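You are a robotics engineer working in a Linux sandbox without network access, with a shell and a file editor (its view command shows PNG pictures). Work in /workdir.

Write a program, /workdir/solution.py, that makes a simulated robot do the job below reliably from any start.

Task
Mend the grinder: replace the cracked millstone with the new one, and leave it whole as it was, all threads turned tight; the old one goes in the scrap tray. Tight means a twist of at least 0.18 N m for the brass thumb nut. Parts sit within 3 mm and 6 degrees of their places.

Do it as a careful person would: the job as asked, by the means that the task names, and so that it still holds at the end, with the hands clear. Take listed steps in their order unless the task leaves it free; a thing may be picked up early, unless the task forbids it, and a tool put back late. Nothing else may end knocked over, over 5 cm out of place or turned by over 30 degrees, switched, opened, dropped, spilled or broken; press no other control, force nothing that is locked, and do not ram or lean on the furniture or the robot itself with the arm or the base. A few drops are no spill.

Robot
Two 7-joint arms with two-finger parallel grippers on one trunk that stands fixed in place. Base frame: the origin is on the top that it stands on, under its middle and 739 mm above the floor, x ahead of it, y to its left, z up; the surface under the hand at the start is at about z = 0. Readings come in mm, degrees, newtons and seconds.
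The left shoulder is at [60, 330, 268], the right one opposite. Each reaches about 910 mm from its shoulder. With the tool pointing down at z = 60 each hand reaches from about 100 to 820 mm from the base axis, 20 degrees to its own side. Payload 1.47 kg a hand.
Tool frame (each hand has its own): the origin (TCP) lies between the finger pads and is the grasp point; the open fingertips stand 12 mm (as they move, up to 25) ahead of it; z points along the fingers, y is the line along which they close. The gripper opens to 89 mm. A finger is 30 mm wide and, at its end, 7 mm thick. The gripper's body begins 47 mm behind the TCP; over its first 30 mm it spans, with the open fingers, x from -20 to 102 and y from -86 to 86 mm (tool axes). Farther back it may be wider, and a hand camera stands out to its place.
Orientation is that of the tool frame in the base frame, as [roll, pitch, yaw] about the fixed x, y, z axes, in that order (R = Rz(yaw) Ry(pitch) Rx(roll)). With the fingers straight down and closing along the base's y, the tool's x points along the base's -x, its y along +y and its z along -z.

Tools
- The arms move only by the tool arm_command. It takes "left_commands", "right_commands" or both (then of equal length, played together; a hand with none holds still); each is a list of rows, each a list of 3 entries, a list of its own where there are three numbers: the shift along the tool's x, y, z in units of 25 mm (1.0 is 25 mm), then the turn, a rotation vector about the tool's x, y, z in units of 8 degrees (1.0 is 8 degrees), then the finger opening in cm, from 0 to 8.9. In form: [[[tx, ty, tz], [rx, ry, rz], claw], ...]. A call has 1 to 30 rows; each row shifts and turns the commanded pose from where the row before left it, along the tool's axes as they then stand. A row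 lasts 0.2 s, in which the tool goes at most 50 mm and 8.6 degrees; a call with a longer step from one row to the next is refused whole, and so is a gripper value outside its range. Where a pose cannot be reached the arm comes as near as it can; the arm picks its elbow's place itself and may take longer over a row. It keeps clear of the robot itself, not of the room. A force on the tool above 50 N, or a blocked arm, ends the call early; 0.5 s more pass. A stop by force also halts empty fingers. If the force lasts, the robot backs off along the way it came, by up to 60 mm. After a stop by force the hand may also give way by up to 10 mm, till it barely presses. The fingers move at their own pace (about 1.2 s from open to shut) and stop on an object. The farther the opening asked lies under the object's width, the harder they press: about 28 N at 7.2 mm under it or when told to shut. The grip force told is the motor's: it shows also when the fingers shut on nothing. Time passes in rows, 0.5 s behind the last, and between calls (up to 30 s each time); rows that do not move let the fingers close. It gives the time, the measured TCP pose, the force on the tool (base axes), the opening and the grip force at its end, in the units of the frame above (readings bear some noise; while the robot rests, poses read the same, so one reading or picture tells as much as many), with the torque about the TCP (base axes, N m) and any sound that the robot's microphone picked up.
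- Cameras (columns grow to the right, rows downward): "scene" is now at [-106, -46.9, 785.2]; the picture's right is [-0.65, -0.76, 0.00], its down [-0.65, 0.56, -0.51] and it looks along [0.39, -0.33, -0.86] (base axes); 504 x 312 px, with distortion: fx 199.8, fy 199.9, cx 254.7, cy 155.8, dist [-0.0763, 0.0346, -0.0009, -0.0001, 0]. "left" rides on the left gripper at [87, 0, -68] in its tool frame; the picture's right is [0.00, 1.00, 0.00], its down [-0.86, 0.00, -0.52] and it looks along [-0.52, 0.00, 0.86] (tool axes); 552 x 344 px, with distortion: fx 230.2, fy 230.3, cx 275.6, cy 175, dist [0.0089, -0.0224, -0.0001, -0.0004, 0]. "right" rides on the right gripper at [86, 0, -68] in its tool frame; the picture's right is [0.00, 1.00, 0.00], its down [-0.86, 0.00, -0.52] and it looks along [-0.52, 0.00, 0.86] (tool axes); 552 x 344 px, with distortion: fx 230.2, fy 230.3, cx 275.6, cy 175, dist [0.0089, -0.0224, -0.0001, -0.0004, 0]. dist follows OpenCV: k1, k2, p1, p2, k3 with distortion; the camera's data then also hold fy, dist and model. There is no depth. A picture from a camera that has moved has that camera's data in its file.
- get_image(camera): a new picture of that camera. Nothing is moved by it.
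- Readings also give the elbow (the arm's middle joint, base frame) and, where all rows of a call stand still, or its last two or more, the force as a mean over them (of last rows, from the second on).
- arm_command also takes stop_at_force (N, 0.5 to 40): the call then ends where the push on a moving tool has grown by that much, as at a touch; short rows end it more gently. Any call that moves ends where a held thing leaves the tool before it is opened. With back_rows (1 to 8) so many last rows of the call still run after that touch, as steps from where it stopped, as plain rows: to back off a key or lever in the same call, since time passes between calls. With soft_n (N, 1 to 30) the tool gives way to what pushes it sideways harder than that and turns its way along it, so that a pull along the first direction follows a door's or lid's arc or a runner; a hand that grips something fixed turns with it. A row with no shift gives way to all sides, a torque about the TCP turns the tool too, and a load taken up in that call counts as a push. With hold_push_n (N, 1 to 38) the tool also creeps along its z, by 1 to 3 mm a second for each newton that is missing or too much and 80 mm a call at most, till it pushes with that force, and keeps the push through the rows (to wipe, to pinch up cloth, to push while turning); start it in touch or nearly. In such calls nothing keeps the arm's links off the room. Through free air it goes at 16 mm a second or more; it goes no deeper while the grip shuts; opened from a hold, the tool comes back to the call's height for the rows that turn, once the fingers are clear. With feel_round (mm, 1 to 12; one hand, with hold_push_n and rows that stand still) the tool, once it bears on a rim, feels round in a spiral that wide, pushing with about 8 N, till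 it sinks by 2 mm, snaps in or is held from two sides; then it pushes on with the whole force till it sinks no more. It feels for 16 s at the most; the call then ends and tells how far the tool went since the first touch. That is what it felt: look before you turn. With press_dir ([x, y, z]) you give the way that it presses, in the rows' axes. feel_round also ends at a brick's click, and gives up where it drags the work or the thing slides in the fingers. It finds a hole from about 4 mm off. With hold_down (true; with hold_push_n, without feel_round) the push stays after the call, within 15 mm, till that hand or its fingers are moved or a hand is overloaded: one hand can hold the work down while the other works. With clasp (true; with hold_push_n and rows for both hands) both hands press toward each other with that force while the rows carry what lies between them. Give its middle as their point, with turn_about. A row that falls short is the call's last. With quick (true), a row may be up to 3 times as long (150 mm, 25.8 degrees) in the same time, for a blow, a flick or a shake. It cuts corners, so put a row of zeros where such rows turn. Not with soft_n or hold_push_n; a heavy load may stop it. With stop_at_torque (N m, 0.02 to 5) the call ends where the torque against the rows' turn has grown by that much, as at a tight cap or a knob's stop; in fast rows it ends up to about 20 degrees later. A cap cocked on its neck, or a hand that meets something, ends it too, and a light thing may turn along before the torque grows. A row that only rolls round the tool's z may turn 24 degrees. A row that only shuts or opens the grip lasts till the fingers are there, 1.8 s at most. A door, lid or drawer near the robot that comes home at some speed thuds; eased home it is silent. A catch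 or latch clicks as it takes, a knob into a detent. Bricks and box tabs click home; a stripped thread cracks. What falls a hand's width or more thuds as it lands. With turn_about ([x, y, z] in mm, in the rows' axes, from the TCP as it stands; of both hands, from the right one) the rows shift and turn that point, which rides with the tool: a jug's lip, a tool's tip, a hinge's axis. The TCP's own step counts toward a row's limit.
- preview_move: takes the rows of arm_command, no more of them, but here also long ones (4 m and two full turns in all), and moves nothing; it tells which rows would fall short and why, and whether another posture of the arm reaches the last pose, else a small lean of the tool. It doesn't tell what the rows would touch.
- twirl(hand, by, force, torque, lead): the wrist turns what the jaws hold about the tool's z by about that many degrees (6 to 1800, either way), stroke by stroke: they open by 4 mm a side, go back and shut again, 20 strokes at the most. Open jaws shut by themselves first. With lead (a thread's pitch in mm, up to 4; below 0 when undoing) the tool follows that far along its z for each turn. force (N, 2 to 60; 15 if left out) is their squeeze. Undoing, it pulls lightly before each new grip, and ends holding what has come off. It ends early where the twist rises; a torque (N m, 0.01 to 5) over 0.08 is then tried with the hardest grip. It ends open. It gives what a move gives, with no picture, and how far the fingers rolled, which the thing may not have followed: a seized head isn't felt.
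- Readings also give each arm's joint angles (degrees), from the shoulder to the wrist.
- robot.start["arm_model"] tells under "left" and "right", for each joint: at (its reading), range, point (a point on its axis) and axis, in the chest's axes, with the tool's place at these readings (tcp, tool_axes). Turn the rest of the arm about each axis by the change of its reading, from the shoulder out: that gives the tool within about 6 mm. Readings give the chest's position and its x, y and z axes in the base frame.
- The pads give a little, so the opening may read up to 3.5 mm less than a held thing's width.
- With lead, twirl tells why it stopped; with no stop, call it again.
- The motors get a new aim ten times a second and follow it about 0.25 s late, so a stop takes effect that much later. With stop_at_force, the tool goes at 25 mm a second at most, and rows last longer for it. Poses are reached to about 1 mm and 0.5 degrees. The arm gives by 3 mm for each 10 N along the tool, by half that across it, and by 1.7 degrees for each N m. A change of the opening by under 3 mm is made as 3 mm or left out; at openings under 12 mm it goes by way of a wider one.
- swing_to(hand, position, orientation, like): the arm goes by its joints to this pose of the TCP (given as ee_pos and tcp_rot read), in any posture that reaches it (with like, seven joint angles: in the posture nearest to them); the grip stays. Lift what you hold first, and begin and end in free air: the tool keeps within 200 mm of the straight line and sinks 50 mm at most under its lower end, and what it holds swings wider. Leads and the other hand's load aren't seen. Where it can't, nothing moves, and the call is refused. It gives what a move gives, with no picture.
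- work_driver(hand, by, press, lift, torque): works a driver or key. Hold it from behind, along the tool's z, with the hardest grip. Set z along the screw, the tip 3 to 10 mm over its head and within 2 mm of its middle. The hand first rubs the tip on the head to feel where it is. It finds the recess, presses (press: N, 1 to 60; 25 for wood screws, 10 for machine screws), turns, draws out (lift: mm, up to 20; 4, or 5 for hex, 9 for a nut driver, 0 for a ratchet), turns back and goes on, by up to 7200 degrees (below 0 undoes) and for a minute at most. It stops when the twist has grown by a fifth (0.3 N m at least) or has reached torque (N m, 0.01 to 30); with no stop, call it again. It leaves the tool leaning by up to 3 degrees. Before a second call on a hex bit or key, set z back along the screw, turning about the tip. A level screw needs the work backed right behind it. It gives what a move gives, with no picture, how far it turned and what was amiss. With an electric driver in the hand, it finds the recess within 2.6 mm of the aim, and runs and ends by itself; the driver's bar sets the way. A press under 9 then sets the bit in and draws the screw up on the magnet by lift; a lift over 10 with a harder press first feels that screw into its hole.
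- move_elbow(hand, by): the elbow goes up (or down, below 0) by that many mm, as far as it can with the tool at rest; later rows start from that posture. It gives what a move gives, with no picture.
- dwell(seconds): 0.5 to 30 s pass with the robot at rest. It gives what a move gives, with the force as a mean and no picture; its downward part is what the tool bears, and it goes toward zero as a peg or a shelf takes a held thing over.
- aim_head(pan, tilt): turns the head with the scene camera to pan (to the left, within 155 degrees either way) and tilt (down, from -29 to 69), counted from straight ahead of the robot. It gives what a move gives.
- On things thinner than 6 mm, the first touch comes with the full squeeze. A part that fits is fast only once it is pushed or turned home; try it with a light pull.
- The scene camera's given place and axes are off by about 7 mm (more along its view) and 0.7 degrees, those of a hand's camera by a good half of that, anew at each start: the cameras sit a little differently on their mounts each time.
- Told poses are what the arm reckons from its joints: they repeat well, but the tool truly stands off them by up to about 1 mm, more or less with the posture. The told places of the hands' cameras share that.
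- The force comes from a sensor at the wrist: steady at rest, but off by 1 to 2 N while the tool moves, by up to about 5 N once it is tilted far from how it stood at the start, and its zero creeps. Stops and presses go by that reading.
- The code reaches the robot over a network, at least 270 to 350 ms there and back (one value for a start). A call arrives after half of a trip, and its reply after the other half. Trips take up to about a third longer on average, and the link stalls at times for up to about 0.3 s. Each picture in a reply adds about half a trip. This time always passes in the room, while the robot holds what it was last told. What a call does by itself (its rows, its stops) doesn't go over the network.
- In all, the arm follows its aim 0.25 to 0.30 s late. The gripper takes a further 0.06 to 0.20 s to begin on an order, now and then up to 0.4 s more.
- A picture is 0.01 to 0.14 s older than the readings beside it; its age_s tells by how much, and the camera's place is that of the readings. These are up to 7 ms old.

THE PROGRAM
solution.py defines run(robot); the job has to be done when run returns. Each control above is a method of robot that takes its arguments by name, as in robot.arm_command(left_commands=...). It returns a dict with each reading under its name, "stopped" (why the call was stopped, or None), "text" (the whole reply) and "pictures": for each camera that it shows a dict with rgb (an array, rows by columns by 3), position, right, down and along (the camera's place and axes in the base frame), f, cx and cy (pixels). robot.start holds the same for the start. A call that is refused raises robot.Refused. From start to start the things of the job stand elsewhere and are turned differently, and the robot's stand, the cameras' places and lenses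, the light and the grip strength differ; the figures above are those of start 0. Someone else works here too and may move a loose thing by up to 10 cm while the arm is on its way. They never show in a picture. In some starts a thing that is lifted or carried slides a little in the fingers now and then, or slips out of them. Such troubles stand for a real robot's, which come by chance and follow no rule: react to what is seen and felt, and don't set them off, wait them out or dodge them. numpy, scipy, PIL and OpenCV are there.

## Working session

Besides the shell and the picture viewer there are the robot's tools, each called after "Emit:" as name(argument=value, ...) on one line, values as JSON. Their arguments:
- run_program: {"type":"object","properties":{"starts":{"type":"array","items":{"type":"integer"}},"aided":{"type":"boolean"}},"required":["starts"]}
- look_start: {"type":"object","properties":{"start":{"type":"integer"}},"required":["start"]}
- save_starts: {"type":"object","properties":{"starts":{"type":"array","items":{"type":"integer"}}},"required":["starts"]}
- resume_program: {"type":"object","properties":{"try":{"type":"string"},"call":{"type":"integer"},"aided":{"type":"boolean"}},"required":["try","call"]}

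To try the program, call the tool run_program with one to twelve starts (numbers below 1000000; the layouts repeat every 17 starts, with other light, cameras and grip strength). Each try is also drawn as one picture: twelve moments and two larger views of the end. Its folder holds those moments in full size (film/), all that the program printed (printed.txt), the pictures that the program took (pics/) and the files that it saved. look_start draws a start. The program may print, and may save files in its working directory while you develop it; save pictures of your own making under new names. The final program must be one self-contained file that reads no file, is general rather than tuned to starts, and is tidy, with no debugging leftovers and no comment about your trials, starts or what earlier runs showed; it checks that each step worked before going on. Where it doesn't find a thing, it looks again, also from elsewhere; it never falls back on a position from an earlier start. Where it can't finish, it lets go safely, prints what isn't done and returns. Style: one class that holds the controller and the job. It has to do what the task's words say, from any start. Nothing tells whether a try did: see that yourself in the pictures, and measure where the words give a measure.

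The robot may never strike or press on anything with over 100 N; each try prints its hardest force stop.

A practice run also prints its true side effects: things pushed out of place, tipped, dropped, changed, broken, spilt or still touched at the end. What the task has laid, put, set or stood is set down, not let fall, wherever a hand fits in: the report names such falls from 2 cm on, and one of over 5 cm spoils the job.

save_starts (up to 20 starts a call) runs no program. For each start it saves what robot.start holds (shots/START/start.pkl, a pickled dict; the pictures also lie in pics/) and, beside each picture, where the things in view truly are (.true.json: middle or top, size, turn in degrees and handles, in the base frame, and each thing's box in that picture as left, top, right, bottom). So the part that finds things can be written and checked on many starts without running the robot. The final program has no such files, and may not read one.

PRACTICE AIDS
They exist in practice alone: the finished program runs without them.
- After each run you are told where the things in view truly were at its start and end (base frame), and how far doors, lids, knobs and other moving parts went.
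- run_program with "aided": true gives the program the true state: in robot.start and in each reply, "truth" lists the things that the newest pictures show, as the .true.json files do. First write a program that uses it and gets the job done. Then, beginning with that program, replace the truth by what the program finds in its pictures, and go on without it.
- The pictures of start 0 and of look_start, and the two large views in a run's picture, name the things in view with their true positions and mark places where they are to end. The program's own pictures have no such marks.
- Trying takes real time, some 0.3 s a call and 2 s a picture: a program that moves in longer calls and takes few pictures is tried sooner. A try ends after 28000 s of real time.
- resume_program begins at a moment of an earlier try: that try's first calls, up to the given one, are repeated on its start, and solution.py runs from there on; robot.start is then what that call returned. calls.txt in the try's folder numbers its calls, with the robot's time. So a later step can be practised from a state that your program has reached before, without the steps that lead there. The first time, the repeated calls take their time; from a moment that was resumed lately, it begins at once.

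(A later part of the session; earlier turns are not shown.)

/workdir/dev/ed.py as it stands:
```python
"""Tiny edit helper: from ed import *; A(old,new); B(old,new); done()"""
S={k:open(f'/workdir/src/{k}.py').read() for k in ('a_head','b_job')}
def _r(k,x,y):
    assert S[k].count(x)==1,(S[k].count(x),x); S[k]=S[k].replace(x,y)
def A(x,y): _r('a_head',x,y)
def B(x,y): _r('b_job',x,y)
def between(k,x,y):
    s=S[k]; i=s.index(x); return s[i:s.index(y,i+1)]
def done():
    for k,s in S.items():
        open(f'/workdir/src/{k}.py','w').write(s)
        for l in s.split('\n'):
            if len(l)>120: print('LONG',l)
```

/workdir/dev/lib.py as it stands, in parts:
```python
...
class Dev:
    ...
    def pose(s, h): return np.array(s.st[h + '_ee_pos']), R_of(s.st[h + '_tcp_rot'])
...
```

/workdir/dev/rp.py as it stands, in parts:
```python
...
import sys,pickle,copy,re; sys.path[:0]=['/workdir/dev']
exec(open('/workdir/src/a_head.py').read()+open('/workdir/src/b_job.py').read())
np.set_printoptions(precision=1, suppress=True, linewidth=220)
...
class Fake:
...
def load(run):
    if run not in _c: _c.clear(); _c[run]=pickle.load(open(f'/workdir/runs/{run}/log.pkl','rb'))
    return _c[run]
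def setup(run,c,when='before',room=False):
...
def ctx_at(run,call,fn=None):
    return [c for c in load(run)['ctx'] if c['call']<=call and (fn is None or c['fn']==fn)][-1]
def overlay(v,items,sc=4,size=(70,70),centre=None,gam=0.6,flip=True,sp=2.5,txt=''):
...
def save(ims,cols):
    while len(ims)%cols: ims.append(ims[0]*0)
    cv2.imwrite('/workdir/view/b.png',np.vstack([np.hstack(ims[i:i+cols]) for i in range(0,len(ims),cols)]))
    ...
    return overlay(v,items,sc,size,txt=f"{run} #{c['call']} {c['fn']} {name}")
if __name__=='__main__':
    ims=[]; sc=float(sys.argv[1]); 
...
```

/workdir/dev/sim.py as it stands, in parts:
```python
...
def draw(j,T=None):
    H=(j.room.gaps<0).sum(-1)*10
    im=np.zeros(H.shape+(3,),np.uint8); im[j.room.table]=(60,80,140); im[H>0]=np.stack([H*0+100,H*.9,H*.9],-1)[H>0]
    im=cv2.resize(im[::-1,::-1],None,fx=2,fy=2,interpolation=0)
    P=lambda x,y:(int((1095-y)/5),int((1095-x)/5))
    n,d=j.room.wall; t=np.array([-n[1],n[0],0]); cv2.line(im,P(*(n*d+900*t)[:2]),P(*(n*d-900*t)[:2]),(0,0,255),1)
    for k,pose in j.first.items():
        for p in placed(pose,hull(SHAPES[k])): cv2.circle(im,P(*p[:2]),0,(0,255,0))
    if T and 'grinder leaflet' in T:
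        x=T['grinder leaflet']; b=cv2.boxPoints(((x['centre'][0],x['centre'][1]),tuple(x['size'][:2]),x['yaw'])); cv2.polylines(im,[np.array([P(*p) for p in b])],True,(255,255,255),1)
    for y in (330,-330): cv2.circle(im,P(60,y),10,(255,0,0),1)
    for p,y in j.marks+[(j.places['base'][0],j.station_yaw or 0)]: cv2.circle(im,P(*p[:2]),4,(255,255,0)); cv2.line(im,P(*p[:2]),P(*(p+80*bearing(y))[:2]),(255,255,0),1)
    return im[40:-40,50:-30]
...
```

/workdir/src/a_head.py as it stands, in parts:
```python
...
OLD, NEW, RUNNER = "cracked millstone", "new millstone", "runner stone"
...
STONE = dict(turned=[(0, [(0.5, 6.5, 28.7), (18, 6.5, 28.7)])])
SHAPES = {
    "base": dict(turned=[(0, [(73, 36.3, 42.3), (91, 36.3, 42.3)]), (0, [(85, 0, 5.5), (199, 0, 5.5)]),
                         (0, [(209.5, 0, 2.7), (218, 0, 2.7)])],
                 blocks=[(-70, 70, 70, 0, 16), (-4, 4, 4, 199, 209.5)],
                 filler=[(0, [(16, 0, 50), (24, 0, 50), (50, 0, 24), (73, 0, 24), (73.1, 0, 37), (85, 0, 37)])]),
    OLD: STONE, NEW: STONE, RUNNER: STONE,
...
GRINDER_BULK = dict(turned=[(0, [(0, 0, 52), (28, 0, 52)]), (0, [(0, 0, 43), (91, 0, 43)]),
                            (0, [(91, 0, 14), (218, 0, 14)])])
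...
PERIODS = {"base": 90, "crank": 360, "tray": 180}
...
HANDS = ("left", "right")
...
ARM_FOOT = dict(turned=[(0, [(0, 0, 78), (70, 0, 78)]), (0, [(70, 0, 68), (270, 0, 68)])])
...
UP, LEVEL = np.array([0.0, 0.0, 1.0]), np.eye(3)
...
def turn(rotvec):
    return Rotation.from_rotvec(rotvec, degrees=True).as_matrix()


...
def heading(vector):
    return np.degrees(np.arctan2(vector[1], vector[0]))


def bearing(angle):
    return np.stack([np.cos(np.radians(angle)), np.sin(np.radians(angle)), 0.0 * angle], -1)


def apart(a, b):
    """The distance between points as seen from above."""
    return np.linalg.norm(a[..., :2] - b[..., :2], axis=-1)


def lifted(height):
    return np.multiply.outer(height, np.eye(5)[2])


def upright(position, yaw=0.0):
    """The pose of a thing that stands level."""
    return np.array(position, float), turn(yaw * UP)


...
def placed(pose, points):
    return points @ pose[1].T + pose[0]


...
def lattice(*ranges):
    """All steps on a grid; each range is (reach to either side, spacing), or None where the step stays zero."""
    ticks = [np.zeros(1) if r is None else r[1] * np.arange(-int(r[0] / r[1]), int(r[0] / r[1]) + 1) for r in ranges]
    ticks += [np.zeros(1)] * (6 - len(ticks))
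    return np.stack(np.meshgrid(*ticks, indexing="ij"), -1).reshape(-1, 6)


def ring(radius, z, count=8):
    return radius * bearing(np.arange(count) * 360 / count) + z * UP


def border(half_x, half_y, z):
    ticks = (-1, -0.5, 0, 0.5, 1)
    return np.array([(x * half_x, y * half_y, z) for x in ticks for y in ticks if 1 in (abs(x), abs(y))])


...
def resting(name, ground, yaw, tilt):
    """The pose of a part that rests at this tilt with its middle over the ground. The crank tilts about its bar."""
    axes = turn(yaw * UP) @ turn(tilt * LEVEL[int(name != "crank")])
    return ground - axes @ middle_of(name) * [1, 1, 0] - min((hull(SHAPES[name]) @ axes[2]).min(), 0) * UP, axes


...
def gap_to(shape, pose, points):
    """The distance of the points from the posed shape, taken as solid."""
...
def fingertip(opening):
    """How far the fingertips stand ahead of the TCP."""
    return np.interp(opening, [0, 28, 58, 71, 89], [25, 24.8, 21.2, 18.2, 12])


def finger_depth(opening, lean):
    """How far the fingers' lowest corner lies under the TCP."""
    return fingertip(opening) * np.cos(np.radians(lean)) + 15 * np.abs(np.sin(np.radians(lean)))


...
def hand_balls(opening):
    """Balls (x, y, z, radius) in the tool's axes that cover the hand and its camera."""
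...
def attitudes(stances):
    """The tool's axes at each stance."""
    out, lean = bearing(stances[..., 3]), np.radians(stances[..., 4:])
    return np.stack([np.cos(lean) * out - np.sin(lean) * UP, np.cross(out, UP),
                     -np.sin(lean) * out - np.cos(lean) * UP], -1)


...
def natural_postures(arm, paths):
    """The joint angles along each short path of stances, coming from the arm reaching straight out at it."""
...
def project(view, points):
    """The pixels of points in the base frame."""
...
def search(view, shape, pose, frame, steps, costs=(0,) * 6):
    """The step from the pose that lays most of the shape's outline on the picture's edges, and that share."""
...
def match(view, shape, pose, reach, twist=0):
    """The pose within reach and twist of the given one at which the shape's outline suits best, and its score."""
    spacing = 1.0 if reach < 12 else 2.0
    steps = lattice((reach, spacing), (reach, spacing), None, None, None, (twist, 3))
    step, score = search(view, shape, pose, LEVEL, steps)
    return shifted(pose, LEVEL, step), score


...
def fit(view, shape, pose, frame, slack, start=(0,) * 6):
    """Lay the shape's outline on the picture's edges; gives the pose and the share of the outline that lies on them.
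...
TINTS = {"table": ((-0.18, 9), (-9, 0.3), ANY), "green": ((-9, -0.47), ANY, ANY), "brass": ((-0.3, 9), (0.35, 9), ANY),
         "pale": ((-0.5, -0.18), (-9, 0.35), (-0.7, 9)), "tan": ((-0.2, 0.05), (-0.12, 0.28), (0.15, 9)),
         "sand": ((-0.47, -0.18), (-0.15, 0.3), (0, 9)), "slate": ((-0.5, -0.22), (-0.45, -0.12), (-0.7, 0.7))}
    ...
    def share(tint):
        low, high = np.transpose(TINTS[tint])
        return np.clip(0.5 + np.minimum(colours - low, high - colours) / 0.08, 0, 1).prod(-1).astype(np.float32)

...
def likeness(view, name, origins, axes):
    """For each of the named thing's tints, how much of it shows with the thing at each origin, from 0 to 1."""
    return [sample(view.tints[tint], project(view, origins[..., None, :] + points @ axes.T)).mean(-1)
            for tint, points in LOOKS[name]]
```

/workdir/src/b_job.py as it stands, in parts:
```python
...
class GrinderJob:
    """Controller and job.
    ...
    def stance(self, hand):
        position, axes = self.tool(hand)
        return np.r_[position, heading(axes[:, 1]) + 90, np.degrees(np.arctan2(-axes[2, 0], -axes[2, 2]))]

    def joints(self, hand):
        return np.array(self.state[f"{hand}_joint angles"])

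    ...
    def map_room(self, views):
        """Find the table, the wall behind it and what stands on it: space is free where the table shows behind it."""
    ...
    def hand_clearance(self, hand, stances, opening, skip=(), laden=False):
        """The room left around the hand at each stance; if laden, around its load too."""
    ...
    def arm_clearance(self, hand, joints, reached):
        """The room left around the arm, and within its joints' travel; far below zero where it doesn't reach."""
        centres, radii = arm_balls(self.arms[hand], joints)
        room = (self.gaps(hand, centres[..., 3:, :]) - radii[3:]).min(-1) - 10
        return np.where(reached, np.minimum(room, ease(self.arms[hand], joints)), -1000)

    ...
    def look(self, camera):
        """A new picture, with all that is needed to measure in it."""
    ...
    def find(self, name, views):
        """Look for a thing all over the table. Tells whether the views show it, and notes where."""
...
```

```bash
cd /workdir && export OMP_NUM_THREADS=1 OPENBLAS_NUM_THREADS=1 && PYTHONPATH=dev python - <<'EOF'
from ed import *
A('''SEATS = {"base": 0,''','''# The spout stands a quarter turn clockwise of the crank.
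SPOUT = dict(blocks=[(36, 66, 10, 49, 63), (36, 54, 10, 56, 75)])
SEATS = {"base": 0,''')
B('''        things += [(GRINDER_BULK, self.places[name]) for name in self.places.keys() & {"base"} if name not in skip]
''','''        if "base" in self.places and "base" not in skip:
            origin, axes = self.places["base"]
            things += [(GRINDER_BULK, (origin, axes)), (SPOUT, (origin, axes @ turn(-90 * UP)))]
''')
done()
EOF
cat > /tmp/k.py <<'EOF'
exec(open('/workdir/dev/rp.py').read().split("if __name__")[0])
run='024_start5'
j,v,r=setup(run,ctx_at(run,165,'locate'),room=True)
base=j.places['base']; print(base[0],heading(base[1][:,0]))
def parts(hand,st,op):
    b=hand_balls(op); c=b[:,:3]@attitudes(st).T+st[:3]
    for nm,sh,p in (('spout',SPOUT,(base[0],base[1]@turn(-90*UP))),('bulk',GRINDER_BULK,base),('base',SHAPES['base'],base),('foot',ARM_FOOT,upright(j.arms['right'].foot))):
        g=gap_to(sh,p,c)-b[:,3]; print('  ',nm,round(g.min(),1),b[g.argmin()],end='')
    print()
parts('right',np.array([137.7,-235.8,32.9,12,28]),78); parts('right',np.array([125.4,-227.8,32.7,95.8,27.6]),78)
S=np.array([127.8,-238.3,0])
res=[]
for op in (66,78):
  for lean in (0,19,28,38,48,58,68):
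    G=np.array(list(product(np.arange(-60,170,5),(0,6,11,16),(0,4,7))))
    sin,cos=np.sin(np.radians(lean)),np.cos(np.radians(lean))
    back=G[:,1]+max(fingertip(58)*sin-15*cos,0)
    st=np.c_[(S+back[:,None]*bearing(G[:,0]))[:,:2],2.5+G[:,2]+finger_depth(58,lean),G[:,0],0*back+lean]
    for hand in HANDS:
        hc=j.hand_clearance(hand,st[:,None]+lifted(np.array([70,50,30,15,0])),op,[NEW]).min(1)
        ac=j.arm_clearance(hand,*natural_postures(j.arms[hand],st[:,None]+lifted(np.array([70,0])))).min(1)
        k=np.minimum(hc,ac).argmax(); k2=hc.argmax()
        print(op,lean,hand[0],'best',G[k],round(hc[k]),round(ac[k]),'| hand only',G[k2],round(hc[k2]),round(ac[k2]))
EOF
python /tmp/k.py
```

```text
[ 200.6 -123.3   -1.1] -45.12715947867887
   spout -4.9 [  0. -59. -48.  20.]   bulk 4.6 [  0. -45. -72.  26.]   base 5.2 [  0. -45. -72.  26.]   foot 4.1 [-10.   43.   10.8   6. ]
   spout 5.3 [  0.  45. -72.  26.]   bulk -2.4 [ 84.  26. -74.  20.]   base 2.2 [ 84.  26. -74.  20.]   foot 3.3 [-10.  -43.   10.8   6. ]
66 0 l best [45 16  0] -44 -51 | hand only [45 16  0] -44 -51
66 0 r best [-60   0   0] -19 -1000 | hand only [15 16  0] 2 -1000
66 19 l best [20 16  7] -6 -7 | hand only [20 16  0] -5 -11
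66 19 r best [-60   0   0] -26 -1000 | hand only [105  16   7] 6 -1000
66 28 l best [-5 16  7] 1 5 | hand only [15  6  7] 2 -10
66 28 r best [100  11   7] 3 5 | hand only [100  11   7] 3 5
66 38 l best [-5 16  0] 1 23 | hand only [-5 16  0] 1 23
66 38 r best [-5 16  0] 1 31 | hand only [-5 16  0] 1 31
66 48 l best [-5 16  0] 4 29 | hand only [-5 16  0] 4 29
66 48 r best [-5 16  0] 4 40 | hand only [-5 16  0] 4 40
66 58 l best [-5 16  0] 5 37 | hand only [-5 16  0] 5 37
66 58 r best [-5 16  0] 5 40 | hand only [-5 16  0] 5 40
66 68 l best [-5 16  7] 6 29 | hand only [-10  16   7] 7 4
66 68 r best [-10  16   7] 7 40 | hand only [-10  16   7] 7 40
78 0 l best [45 16  0] -44 -51 | hand only [45 16  0] -44 -51
78 0 r best [-60   0   0] -20 -1000 | hand only [15 16  0] 2 -1000
78 19 l best [20 16  7] -6 -7 | hand only [20 16  0] -5 -11
78 19 r best [-60   0   0] -26 -1000 | hand only [100  16   0] 5 -1000
78 28 l best [100  16   4] 0 0 | hand only [15  6  7] 0 -10
78 28 r best [100  16   7] 1 9 | hand only [100  16   7] 1 9
78 38 l best [-5 16  0] -2 23 | hand only [-5 16  0] -2 23
78 38 r best [-5 16  0] -2 31 | hand only [-5 16  0] -2 31
78 48 l best [-5 16  0] -1 29 | hand only [-5 16  0] -1 29
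78 48 r best [-5 16  0] -1 40 | hand only [-5 16  0] -1 40
78 58 l best [-10  16   0] 2 33 | hand only [-10  16   0] 2 33
78 58 r best [-10  16   0] 2 40 | hand only [-10  16   0] 2 40
78 68 l best [-10  16   7] 5 4 | hand only [-10  16   7] 5 4
78 68 r best [-10  16   7] 5 40 | hand only [-10  16   7] 5 40
```

```bash
cd /workdir && export OMP_NUM_THREADS=1 OPENBLAS_NUM_THREADS=1 && python - <<'EOF'
s=open('/tmp/k.py').read()
s=s[:s.index('res=[]')]+'''
for lean in (0,19,28,38,48,58):
    G=np.array(list(product(np.arange(-90,200,5),(18,))))
    sin,cos=np.sin(np.radians(lean)),np.cos(np.radians(lean))
    back=G[:,1]+fingertip(0)*sin-15*cos*np.sign(lean)
    st=np.c_[(S+back[:,None]*bearing(G[:,0]))[:,:2],0*back+18+finger_depth(0,lean),G[:,0],0*back+lean]
    for hand in HANDS:
        hc=j.hand_clearance(hand,st[:,None]+lifted(np.array([70,50,30,15,0])),0,[NEW]).min(1)
        ac=j.arm_clearance(hand,*natural_postures(j.arms[hand],st[:,None]+lifted(np.array([70,0])))).min(1)
        k=np.minimum(hc,ac).argmax()
        print(lean,hand[0],'best',G[k],round(hc[k]),round(ac[k]),[int(g) for g in G[np.minimum(hc,ac)>8,0]])
'''
exec(s)
EOF
```

```text
[ 200.6 -123.3   -1.1] -45.12715947867887
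   spout -4.9 [  0. -59. -48.  20.]   bulk 4.6 [  0. -45. -72.  26.]   base 5.2 [  0. -45. -72.  26.]   foot 4.1 [-10.   43.   10.8   6. ]
   spout 5.3 [  0.  45. -72.  26.]   bulk -2.4 [ 84.  26. -74.  20.]   base 2.2 [ 84.  26. -74.  20.]   foot 3.3 [-10.  -43.   10.8   6. ]
0 l best [45 18] -48 -52 []
0 r best [-90  18] -25 -1000 []
19 l best [20 18] -13 -12 []
19 r best [-90  18] -50 -1000 []
28 l best [ 5 18] 7 8 []
28 r best [ 5 18] 9 9 [5]
38 l best [-15  18] 21 23 [-30, -25, -20, -15, -10, -5]
38 r best [-15  18] 22 24 [-25, -20, -15, -10, -5, 120, 125, 130, 135]
48 l best [-15  18] 25 39 [-20, -15, -10, -5]
48 r best [-20  18] 28 40 [-35, -30, -25, -20, -15, -10, -5, 120, 125, 130, 135, 140, 145]
58 l best [-10  18] 21 32 [-15, -10, -5]
58 r best [-15  18] 30 40 [-40, -35, -30, -25, -20, -15, -10, -5, 145]
```

```bash
cd /workdir && export OMP_NUM_THREADS=1 OPENBLAS_NUM_THREADS=1 && cat > dev/y7.py <<'EOF'
# initial find on recorded runs: candidates
src=open('/workdir/dev/rp.py').read().split("if __name__")[0].replace("open('/workdir/src/b_job.py').read()","open('/workdir/src/b_job.py').read().replace('            total[:, apart(origins, origins[i]) < 45] = 0','            self.last.append((pose[0][:2],score,total[k,i],found[-1][1]))\\n            total[:, apart(origins, origins[i]) < 45] = 0')")
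exec(src)
def initial(run):
    L=load(run)['log']; r=Fake(L[0][2]); j=GrinderJob(r); V=[]
    for n in (1,2): j.state.update(L[n][2])
    for h in HANDS: j.rests[h]=SimpleNamespace(stance=j.stance(h),joints=j.joints(h))
    for n in (3,4,5): r.next=L[n][2]; V.append(j.look(L[n][1]['camera']))
    j.map_room(V); return j,V
if __name__=='__main__':
  for run in sys.argv[1:]:
    j,V=initial(run); j.last=[]; j.find('base',V)
    print(run,' | '.join(f'{p.round()} e{s:.2f} t{t:.2f} ={f:.2f}' for p,s,t,f in j.last[:4]))
  save([cv2.resize(im,(552,344)) for v in V for im in (v.rgb[...,::-1].astype(np.uint8),(255*np.dstack([v.tints['table'],v.tints['green'],v.tints['brass']])).astype(np.uint8))],2)
EOF
python dev/y7.py 024_start5 024_start19 024_start24 024_start32 024_start33 024_start26
```

```text
024_start5 [ 717. -751.] e0.30 t0.67 =0.22 | [ 995. -451.] e0.34 t0.64 =0.25 | [ 205. -125.] e0.67 t0.60 =0.41 | [ 731. -736.] e0.23 t0.59 =0.16
024_start19 [ 704. -776.] e0.32 t0.64 =0.23 | [ 167. -160.] e0.72 t0.58 =0.46 | [ 643. -832.] e0.38 t0.55 =0.21 | [ 779. -714.] e0.28 t0.53 =0.18
024_start24 [ 719. -772.] e0.41 t0.62 =0.28 | [ 167. -162.] e0.72 t0.55 =0.44 | [ 679. -806.] e0.32 t0.51 =0.18 | [ 959. -522.] e0.27 t0.48 =0.15
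024_start32 [ 687. -729.] e0.34 t0.68 =0.26 | [ 641. -774.] e0.33 t0.60 =0.21 | [ 919. -508.] e0.22 t0.58 =0.15 | [170. -90.] e0.67 t0.57 =0.41
024_start33 [ 527. -676.] e0.22 t0.63 =0.15 | [ 479. -656.] e0.27 t0.63 =0.16 | [159. 177.] e0.77 t0.51 =0.45 | [ 444. -642.] e0.30 t0.51 =0.17
024_start26 [ 727. -736.] e0.36 t0.69 =0.28 | [1023. -431.] e0.28 t0.65 =0.21 | [ 682. -794.] e0.31 t0.61 =0.20 | [ 931. -526.] e0.31 t0.58 =0.21
```

View /workdir/view/b.png

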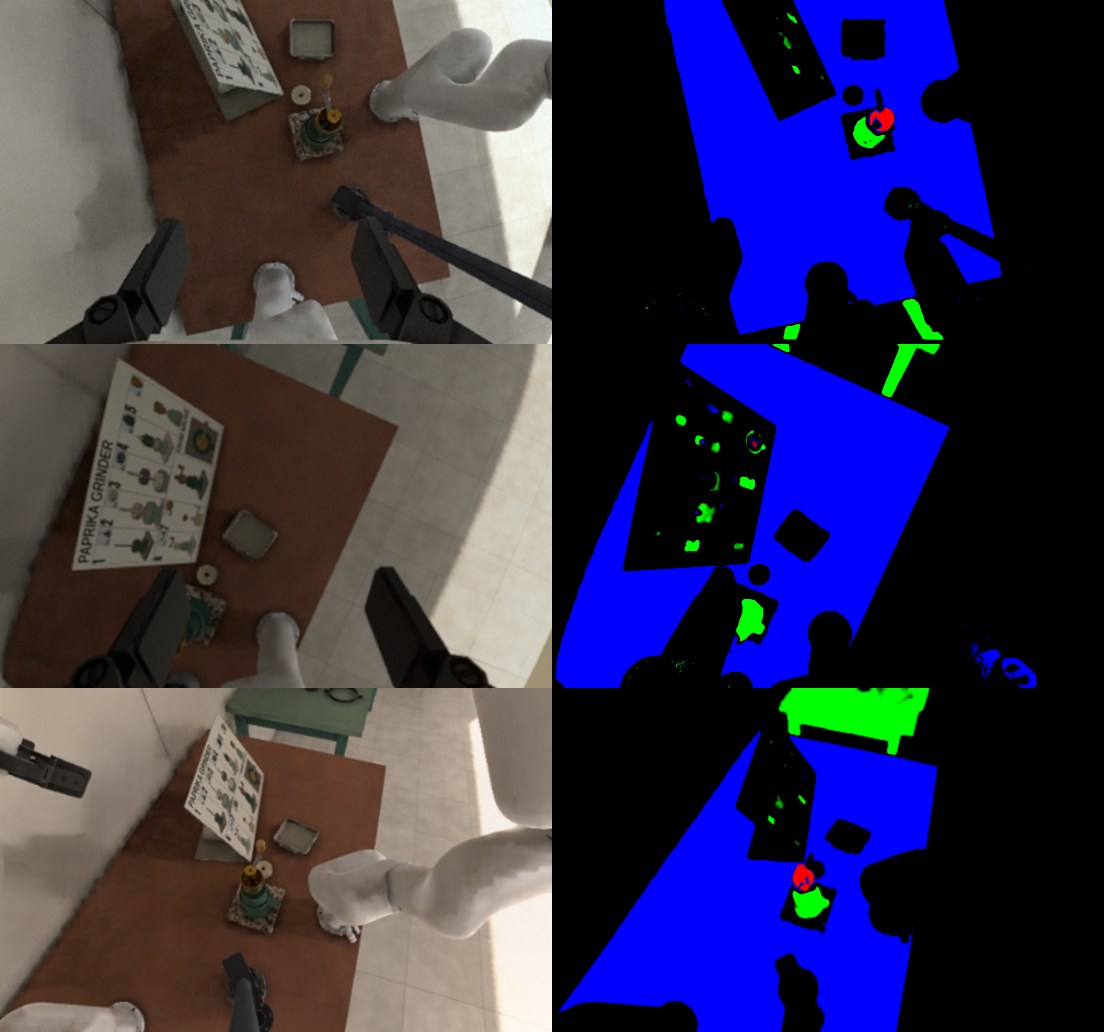

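```bash
cd /workdir && export OMP_NUM_THREADS=1 OPENBLAS_NUM_THREADS=1 && PYTHONPATH=dev python - <<'EOF'
from ed import *
A('''    "base": [("other", border(58, 58, 16)), ("green", np.vstack([ring(38, 88), ring(42, 25)]))],''',
'''    "base": [("table", border(95, 95, 0)), ("green", np.vstack([ring(30, 70), ring(40, 25)])),
             ("other", border(60, 60, 16))],''')
A('''    return dict({tint: share(tint) for tint in TINTS}, bright=bright, other=1 - is_table, plain=1 - share("tan"))''',
'''    tints = {tint: share(tint) for tint in TINTS}
    return dict(tints, bright=bright, other=(1 - is_table) * (1 - tints["green"]), plain=1 - tints["tan"])''')
B('''        inside = np.all([np.abs((ground - middle) @ bearing(angle + 90 * k)) < size[k] / 2 - 25 for k in (0, 1)]
                        + [apart(ground, arm.foot) > 125 for arm in self.arms.values()], 0)
''','''        inset = np.min([size[k] / 2 - np.abs((ground - middle) @ bearing(angle + 90 * k)) for k in (0, 1)], 0)
        inside = np.all([inset > 25] + [apart(ground, arm.foot) > 125 for arm in self.arms.values()], 0)
''')
B('''table=top, ground=ground,''','''table=ground[inset > -10], ground=ground,''')
B('''        ground = self.room.ground[ndimage.binary_dilation(self.room.table, iterations=8)]
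        origins = (ground[:, None] + [''','''        origins = (self.room.table[:, None] + [''')
B('''        yaws = np.arange(0, PERIODS.get(name, 15), 15)
        scores = np.prod([[likeness(view, name, origins, turn(yaw * UP))[:2] for view in views] for yaw in yaws], 2)
''','''        yaws, tints = np.arange(0, PERIODS.get(name, 15), 15), 2 if name in self.unsure else None
        scores = np.prod([[likeness(view, name, origins, turn(yaw * UP))[:tints] for view in views] for yaw in yaws], 2)
''')
done()
EOF
sed -i 's/im\[j.room.table\]=/im[j.room.margin>0]=/' dev/sim.py
sed -i 's/^  save(\[cv2.resize(im/  if 0: save([cv2.resize(im/' dev/y7.py
(python dev/y7.py 024_start5 024_start19 024_start24 024_start32 024_start33 024_start26 024_start23 024_start27 > /tmp/a.txt & python dev/y7.py 024_start28 024_start30 022_start0 022_start3 022_start4 022_start8 022_start12 022_start14 019_start1 > /tmp/b.txt; wait); cat /tmp/a.txt /tmp/b.txt | cut -c1-130
```

```text
024_start5 [ 192. -125.] e0.78 t0.58 =0.51 | [ 213. -109.] e0.45 t0.19 =0.10 | [ 674. -748.] e0.27 t0.15 =0.07 | [ 946. -436.] e0.
024_start19 [ 165. -164.] e0.69 t0.50 =0.37 | [ 149. -139.] e0.55 t0.17 =0.14 | [ 654. -762.] e0.25 t0.13 =0.05 | [ 186. -142.] e0
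024_start24 [ 166. -160.] e0.72 t0.58 =0.44 | [ 183. -140.] e0.45 t0.14 =0.11 | [ 147. -134.] e0.39 t0.14 =0.06 | [ 190. -183.] e0
024_start32 [171. -90.] e0.68 t0.52 =0.39 | [134. -76.] e0.45 t0.14 =0.10 | [188. -74.] e0.43 t0.14 =0.10 | [ 635. -698.] e0.31 t0
024_start33 [159. 177.] e0.77 t0.48 =0.45 | [194. 193.] e0.31 t0.12 =0.04 | [135. 204.] e0.27 t0.10 =0.04 | [ 415. -576.] e0.22 t0
024_start26 [ 199. -112.] e0.76 t0.58 =0.49 | [ 204. -141.] e0.34 t0.17 =0.08 | [ 699. -734.] e0.32 t0.17 =0.10 | [ 228. -109.] e0
024_start23 [ 246. -119.] e0.80 t0.57 =0.56 | [ 267. -172.] e0.44 t0.21 =0.06 | [ 219. -112.] e0.47 t0.16 =0.10 | [ 539. -899.] e0
024_start27 [ 232. -158.] e0.77 t0.71 =0.59 | [ 251. -144.] e0.39 t0.14 =0.09 | [ 219. -132.] e0.37 t0.13 =0.06 | [ 248. -181.] e0
024_start28 [216. 117.] e0.76 t0.72 =0.57 | [245. 118.] e0.42 t0.20 =0.11 | [173. 169.] e0.33 t0.13 =0.03 | [224.  84.] e0.37 t0.1
024_start30 [204. 108.] e0.72 t0.61 =0.51 | [231. 107.] e0.42 t0.19 =0.10 | [195. 141.] e0.35 t0.14 =0.07 | [459. 657.] e0.21 t0.1
022_start0 [ 200. -189.] e0.75 t0.66 =0.53 | [ 168. -168.] e0.38 t0.16 =0.05 | [ 227. -167.] e0.41 t0.14 =0.08 | [ 233. -223.] e0.
022_start3 [ 216. -215.] e0.73 t0.53 =0.48 | [ 204. -184.] e0.51 t0.30 =0.21 | [ 241. -235.] e0.41 t0.12 =0.08 | [ 695. -851.] e0.
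022_start4 [ 201. -130.] e0.72 t0.63 =0.47 | [ 217. -109.] e0.51 t0.18 =0.13 | [ 184. -104.] e0.36 t0.12 =0.05 | [ 699. -754.] e0.
022_start8 [270. 124.] e0.73 t0.59 =0.45 | [249. 104.] e0.43 t0.13 =0.07 | [859. 669.] e0.30 t0.12 =0.07 | [301. 134.] e0.42 t0.12
022_start12 [155. 176.] e0.68 t0.55 =0.38 | [135. 139.] e0.41 t0.15 =0.08 | [457. 709.] e0.21 t0.11 =0.05 | [186. 174.] e0.32 t0.1
022_start14 [ 206. -130.] e0.72 t0.61 =0.46 | [ 215. -102.] e0.42 t0.14 =0.08 | [ 689. -746.] e0.26 t0.12 =0.06 | [ 180. -100.] e0
019_start1 [207. 121.] e0.77 t0.56 =0.45 | [174. 119.] e0.57 t0.20 =0.19 | [236. 135.] e0.46 t0.14 =0.07 | [182.  94.] e0.38 t0.11
```

```bash
cd /workdir && export OMP_NUM_THREADS=1 OPENBLAS_NUM_THREADS=1 && cat > /tmp/k.py <<'EOF'
exec(open('/workdir/dev/rp.py').read().split("if __name__")[0])
ims=[]
for run in ('024_start24','024_start30'):
  seen=set()
  for c in load(run)['ctx']:
    if c['fn']=='locate' and 'result' in c and c['what'] in (NEW,RUNNER,OLD) and c['args'][1]>6 and c['what'] not in seen:
        seen.add(c['what']); j,v,r=setup(run,c); cen=project(v,c['result'][0]+10*UP)
        ims.append(overlay(v,[],3,(50,50),centre=cen,gam=0.8,txt=c['what']))
run='024_start30'
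for n in (278,282,293,297):
    c=ctx_at(run,n,'locate'); j,v,r=setup(run,c); ims.append(overlay(v,[],4,(37.5,37.5),centre=project(v,placed(c['result'],8*UP)),gam=0.8,txt=f'nut {n}'))
save(ims,5)
EOF
python /tmp/k.py
```

```text
(no output)
```

View /workdir/view/b.png

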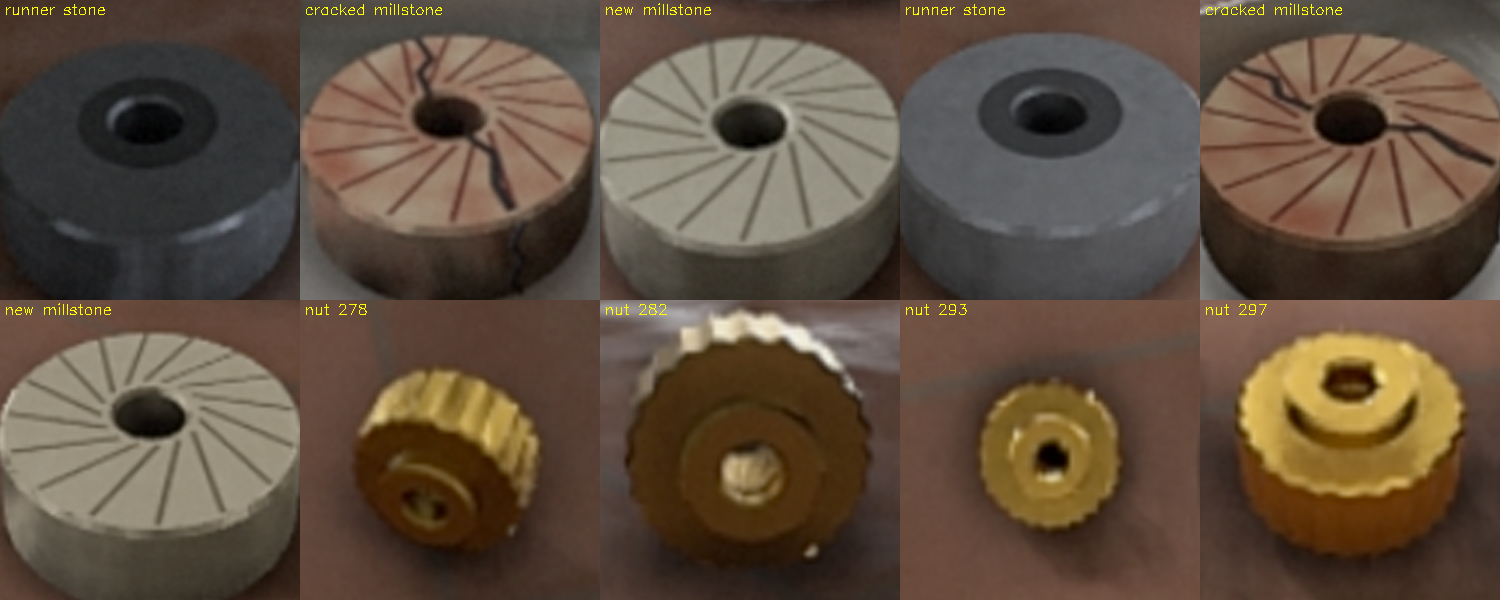

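```bash
cd /workdir && export OMP_NUM_THREADS=1 OPENBLAS_NUM_THREADS=1 && cat > /tmp/k.py <<'EOF'
exec(open('/workdir/dev/rp.py').read().split("if __name__")[0])
np.set_printoptions(precision=2)
run='024_start30'
V=[(setup(run,ctx_at(run,n,'locate'))[1],ctx_at(run,n,'locate')['result']) for n in (293,295,297)]
res=[]
for r,h in product((6.5,7,7.5,8),(2,2.5,3,3.5,4)):
    sh=dict(turned=[(0,[(0,3.1,r),(h,3.1,r)]),(0,[(h,3.1,13.6),(16,3.1,13.6)])]); t=[]
    for v,p in V:
        pose,s=match(v,sh,resting('nut',p[0],0,180),6); pose,sup=fit(v,sh,pose,LEVEL,(3,3,1,0,0,0)); t.append(sup+search(v,sh,pose,LEVEL,lattice())[1])
    res.append((np.mean(t),r,h))
print(sorted(res)[-5:])
def grooves(a,r0=12,r1=26,n=16): return dict(lines=[(r0*bearing(360/n*k)+18*UP,r1*bearing(360/n*k+a)+18*UP) for k in range(n)])
for run in ('024_start24','024_start30'):
  for c in load(run)['ctx']:
    if c['fn']=='locate' and 'result' in c and c['what'] in (NEW,RUNNER) and c['args'][1]>6:
        v=setup(run,c)[1]; pose=c['result']; pose=fit(v,STONE,pose,LEVEL,(3,3,1,0,0,0))[0]
        if c['what']==NEW:
            out=[(round(search(v,grooves(a,n=n),pose,LEVEL,lattice(*[None]*5,(12,0.7)))[1],2),a,n) for a in range(-36,37,3) for n in (14,15,16,18)]
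        else:
            out=[(round(search(v,dict(turned=[(0,[(18,0,r)])]),pose,LEVEL,lattice())[1],2),r) for r in np.arange(10,16,0.25)]
        print(c['what'],sorted(out)[-4:])
EOF
python /tmp/k.py 2>&1 | sed 's/np.float[0-9]*//g' | cut -c1-250
```

```text
[((1.4776251951554482), 8, 2), ((1.4932860870462832), 8, 2.5), ((1.5390391851963294), 8, 3), ((1.549793016670506), 8, 3.5), ((1.573015419183542), 8, 4)]
runner stone [((0.96), (14.0)), ((0.97), (13.25)), ((0.97), (13.75)), ((0.98), (13.5))]
new millstone [((0.92), -12, 16), ((0.93), -15, 16), ((0.94), -24, 16), ((0.94), -21, 16)]
runner stone [((0.79), (13.75)), ((0.84), (13.0)), ((0.85), (13.5)), ((0.88), (13.25))]
runner stone [((0.84), (12.75)), ((0.87), (13.5)), ((0.88), (13.0)), ((0.9), (13.25))]
runner stone [((0.9), (13.5)), ((0.93), (12.75)), ((0.96), (13.25)), ((0.97), (13.0))]
new millstone [((0.92), -12, 16), ((0.94), -21, 16), ((0.94), -18, 16), ((0.94), -15, 16)]
runner stone [((0.89), (12.75)), ((0.9), (13.5)), ((0.94), (13.0)), ((0.94), (13.25))]
```

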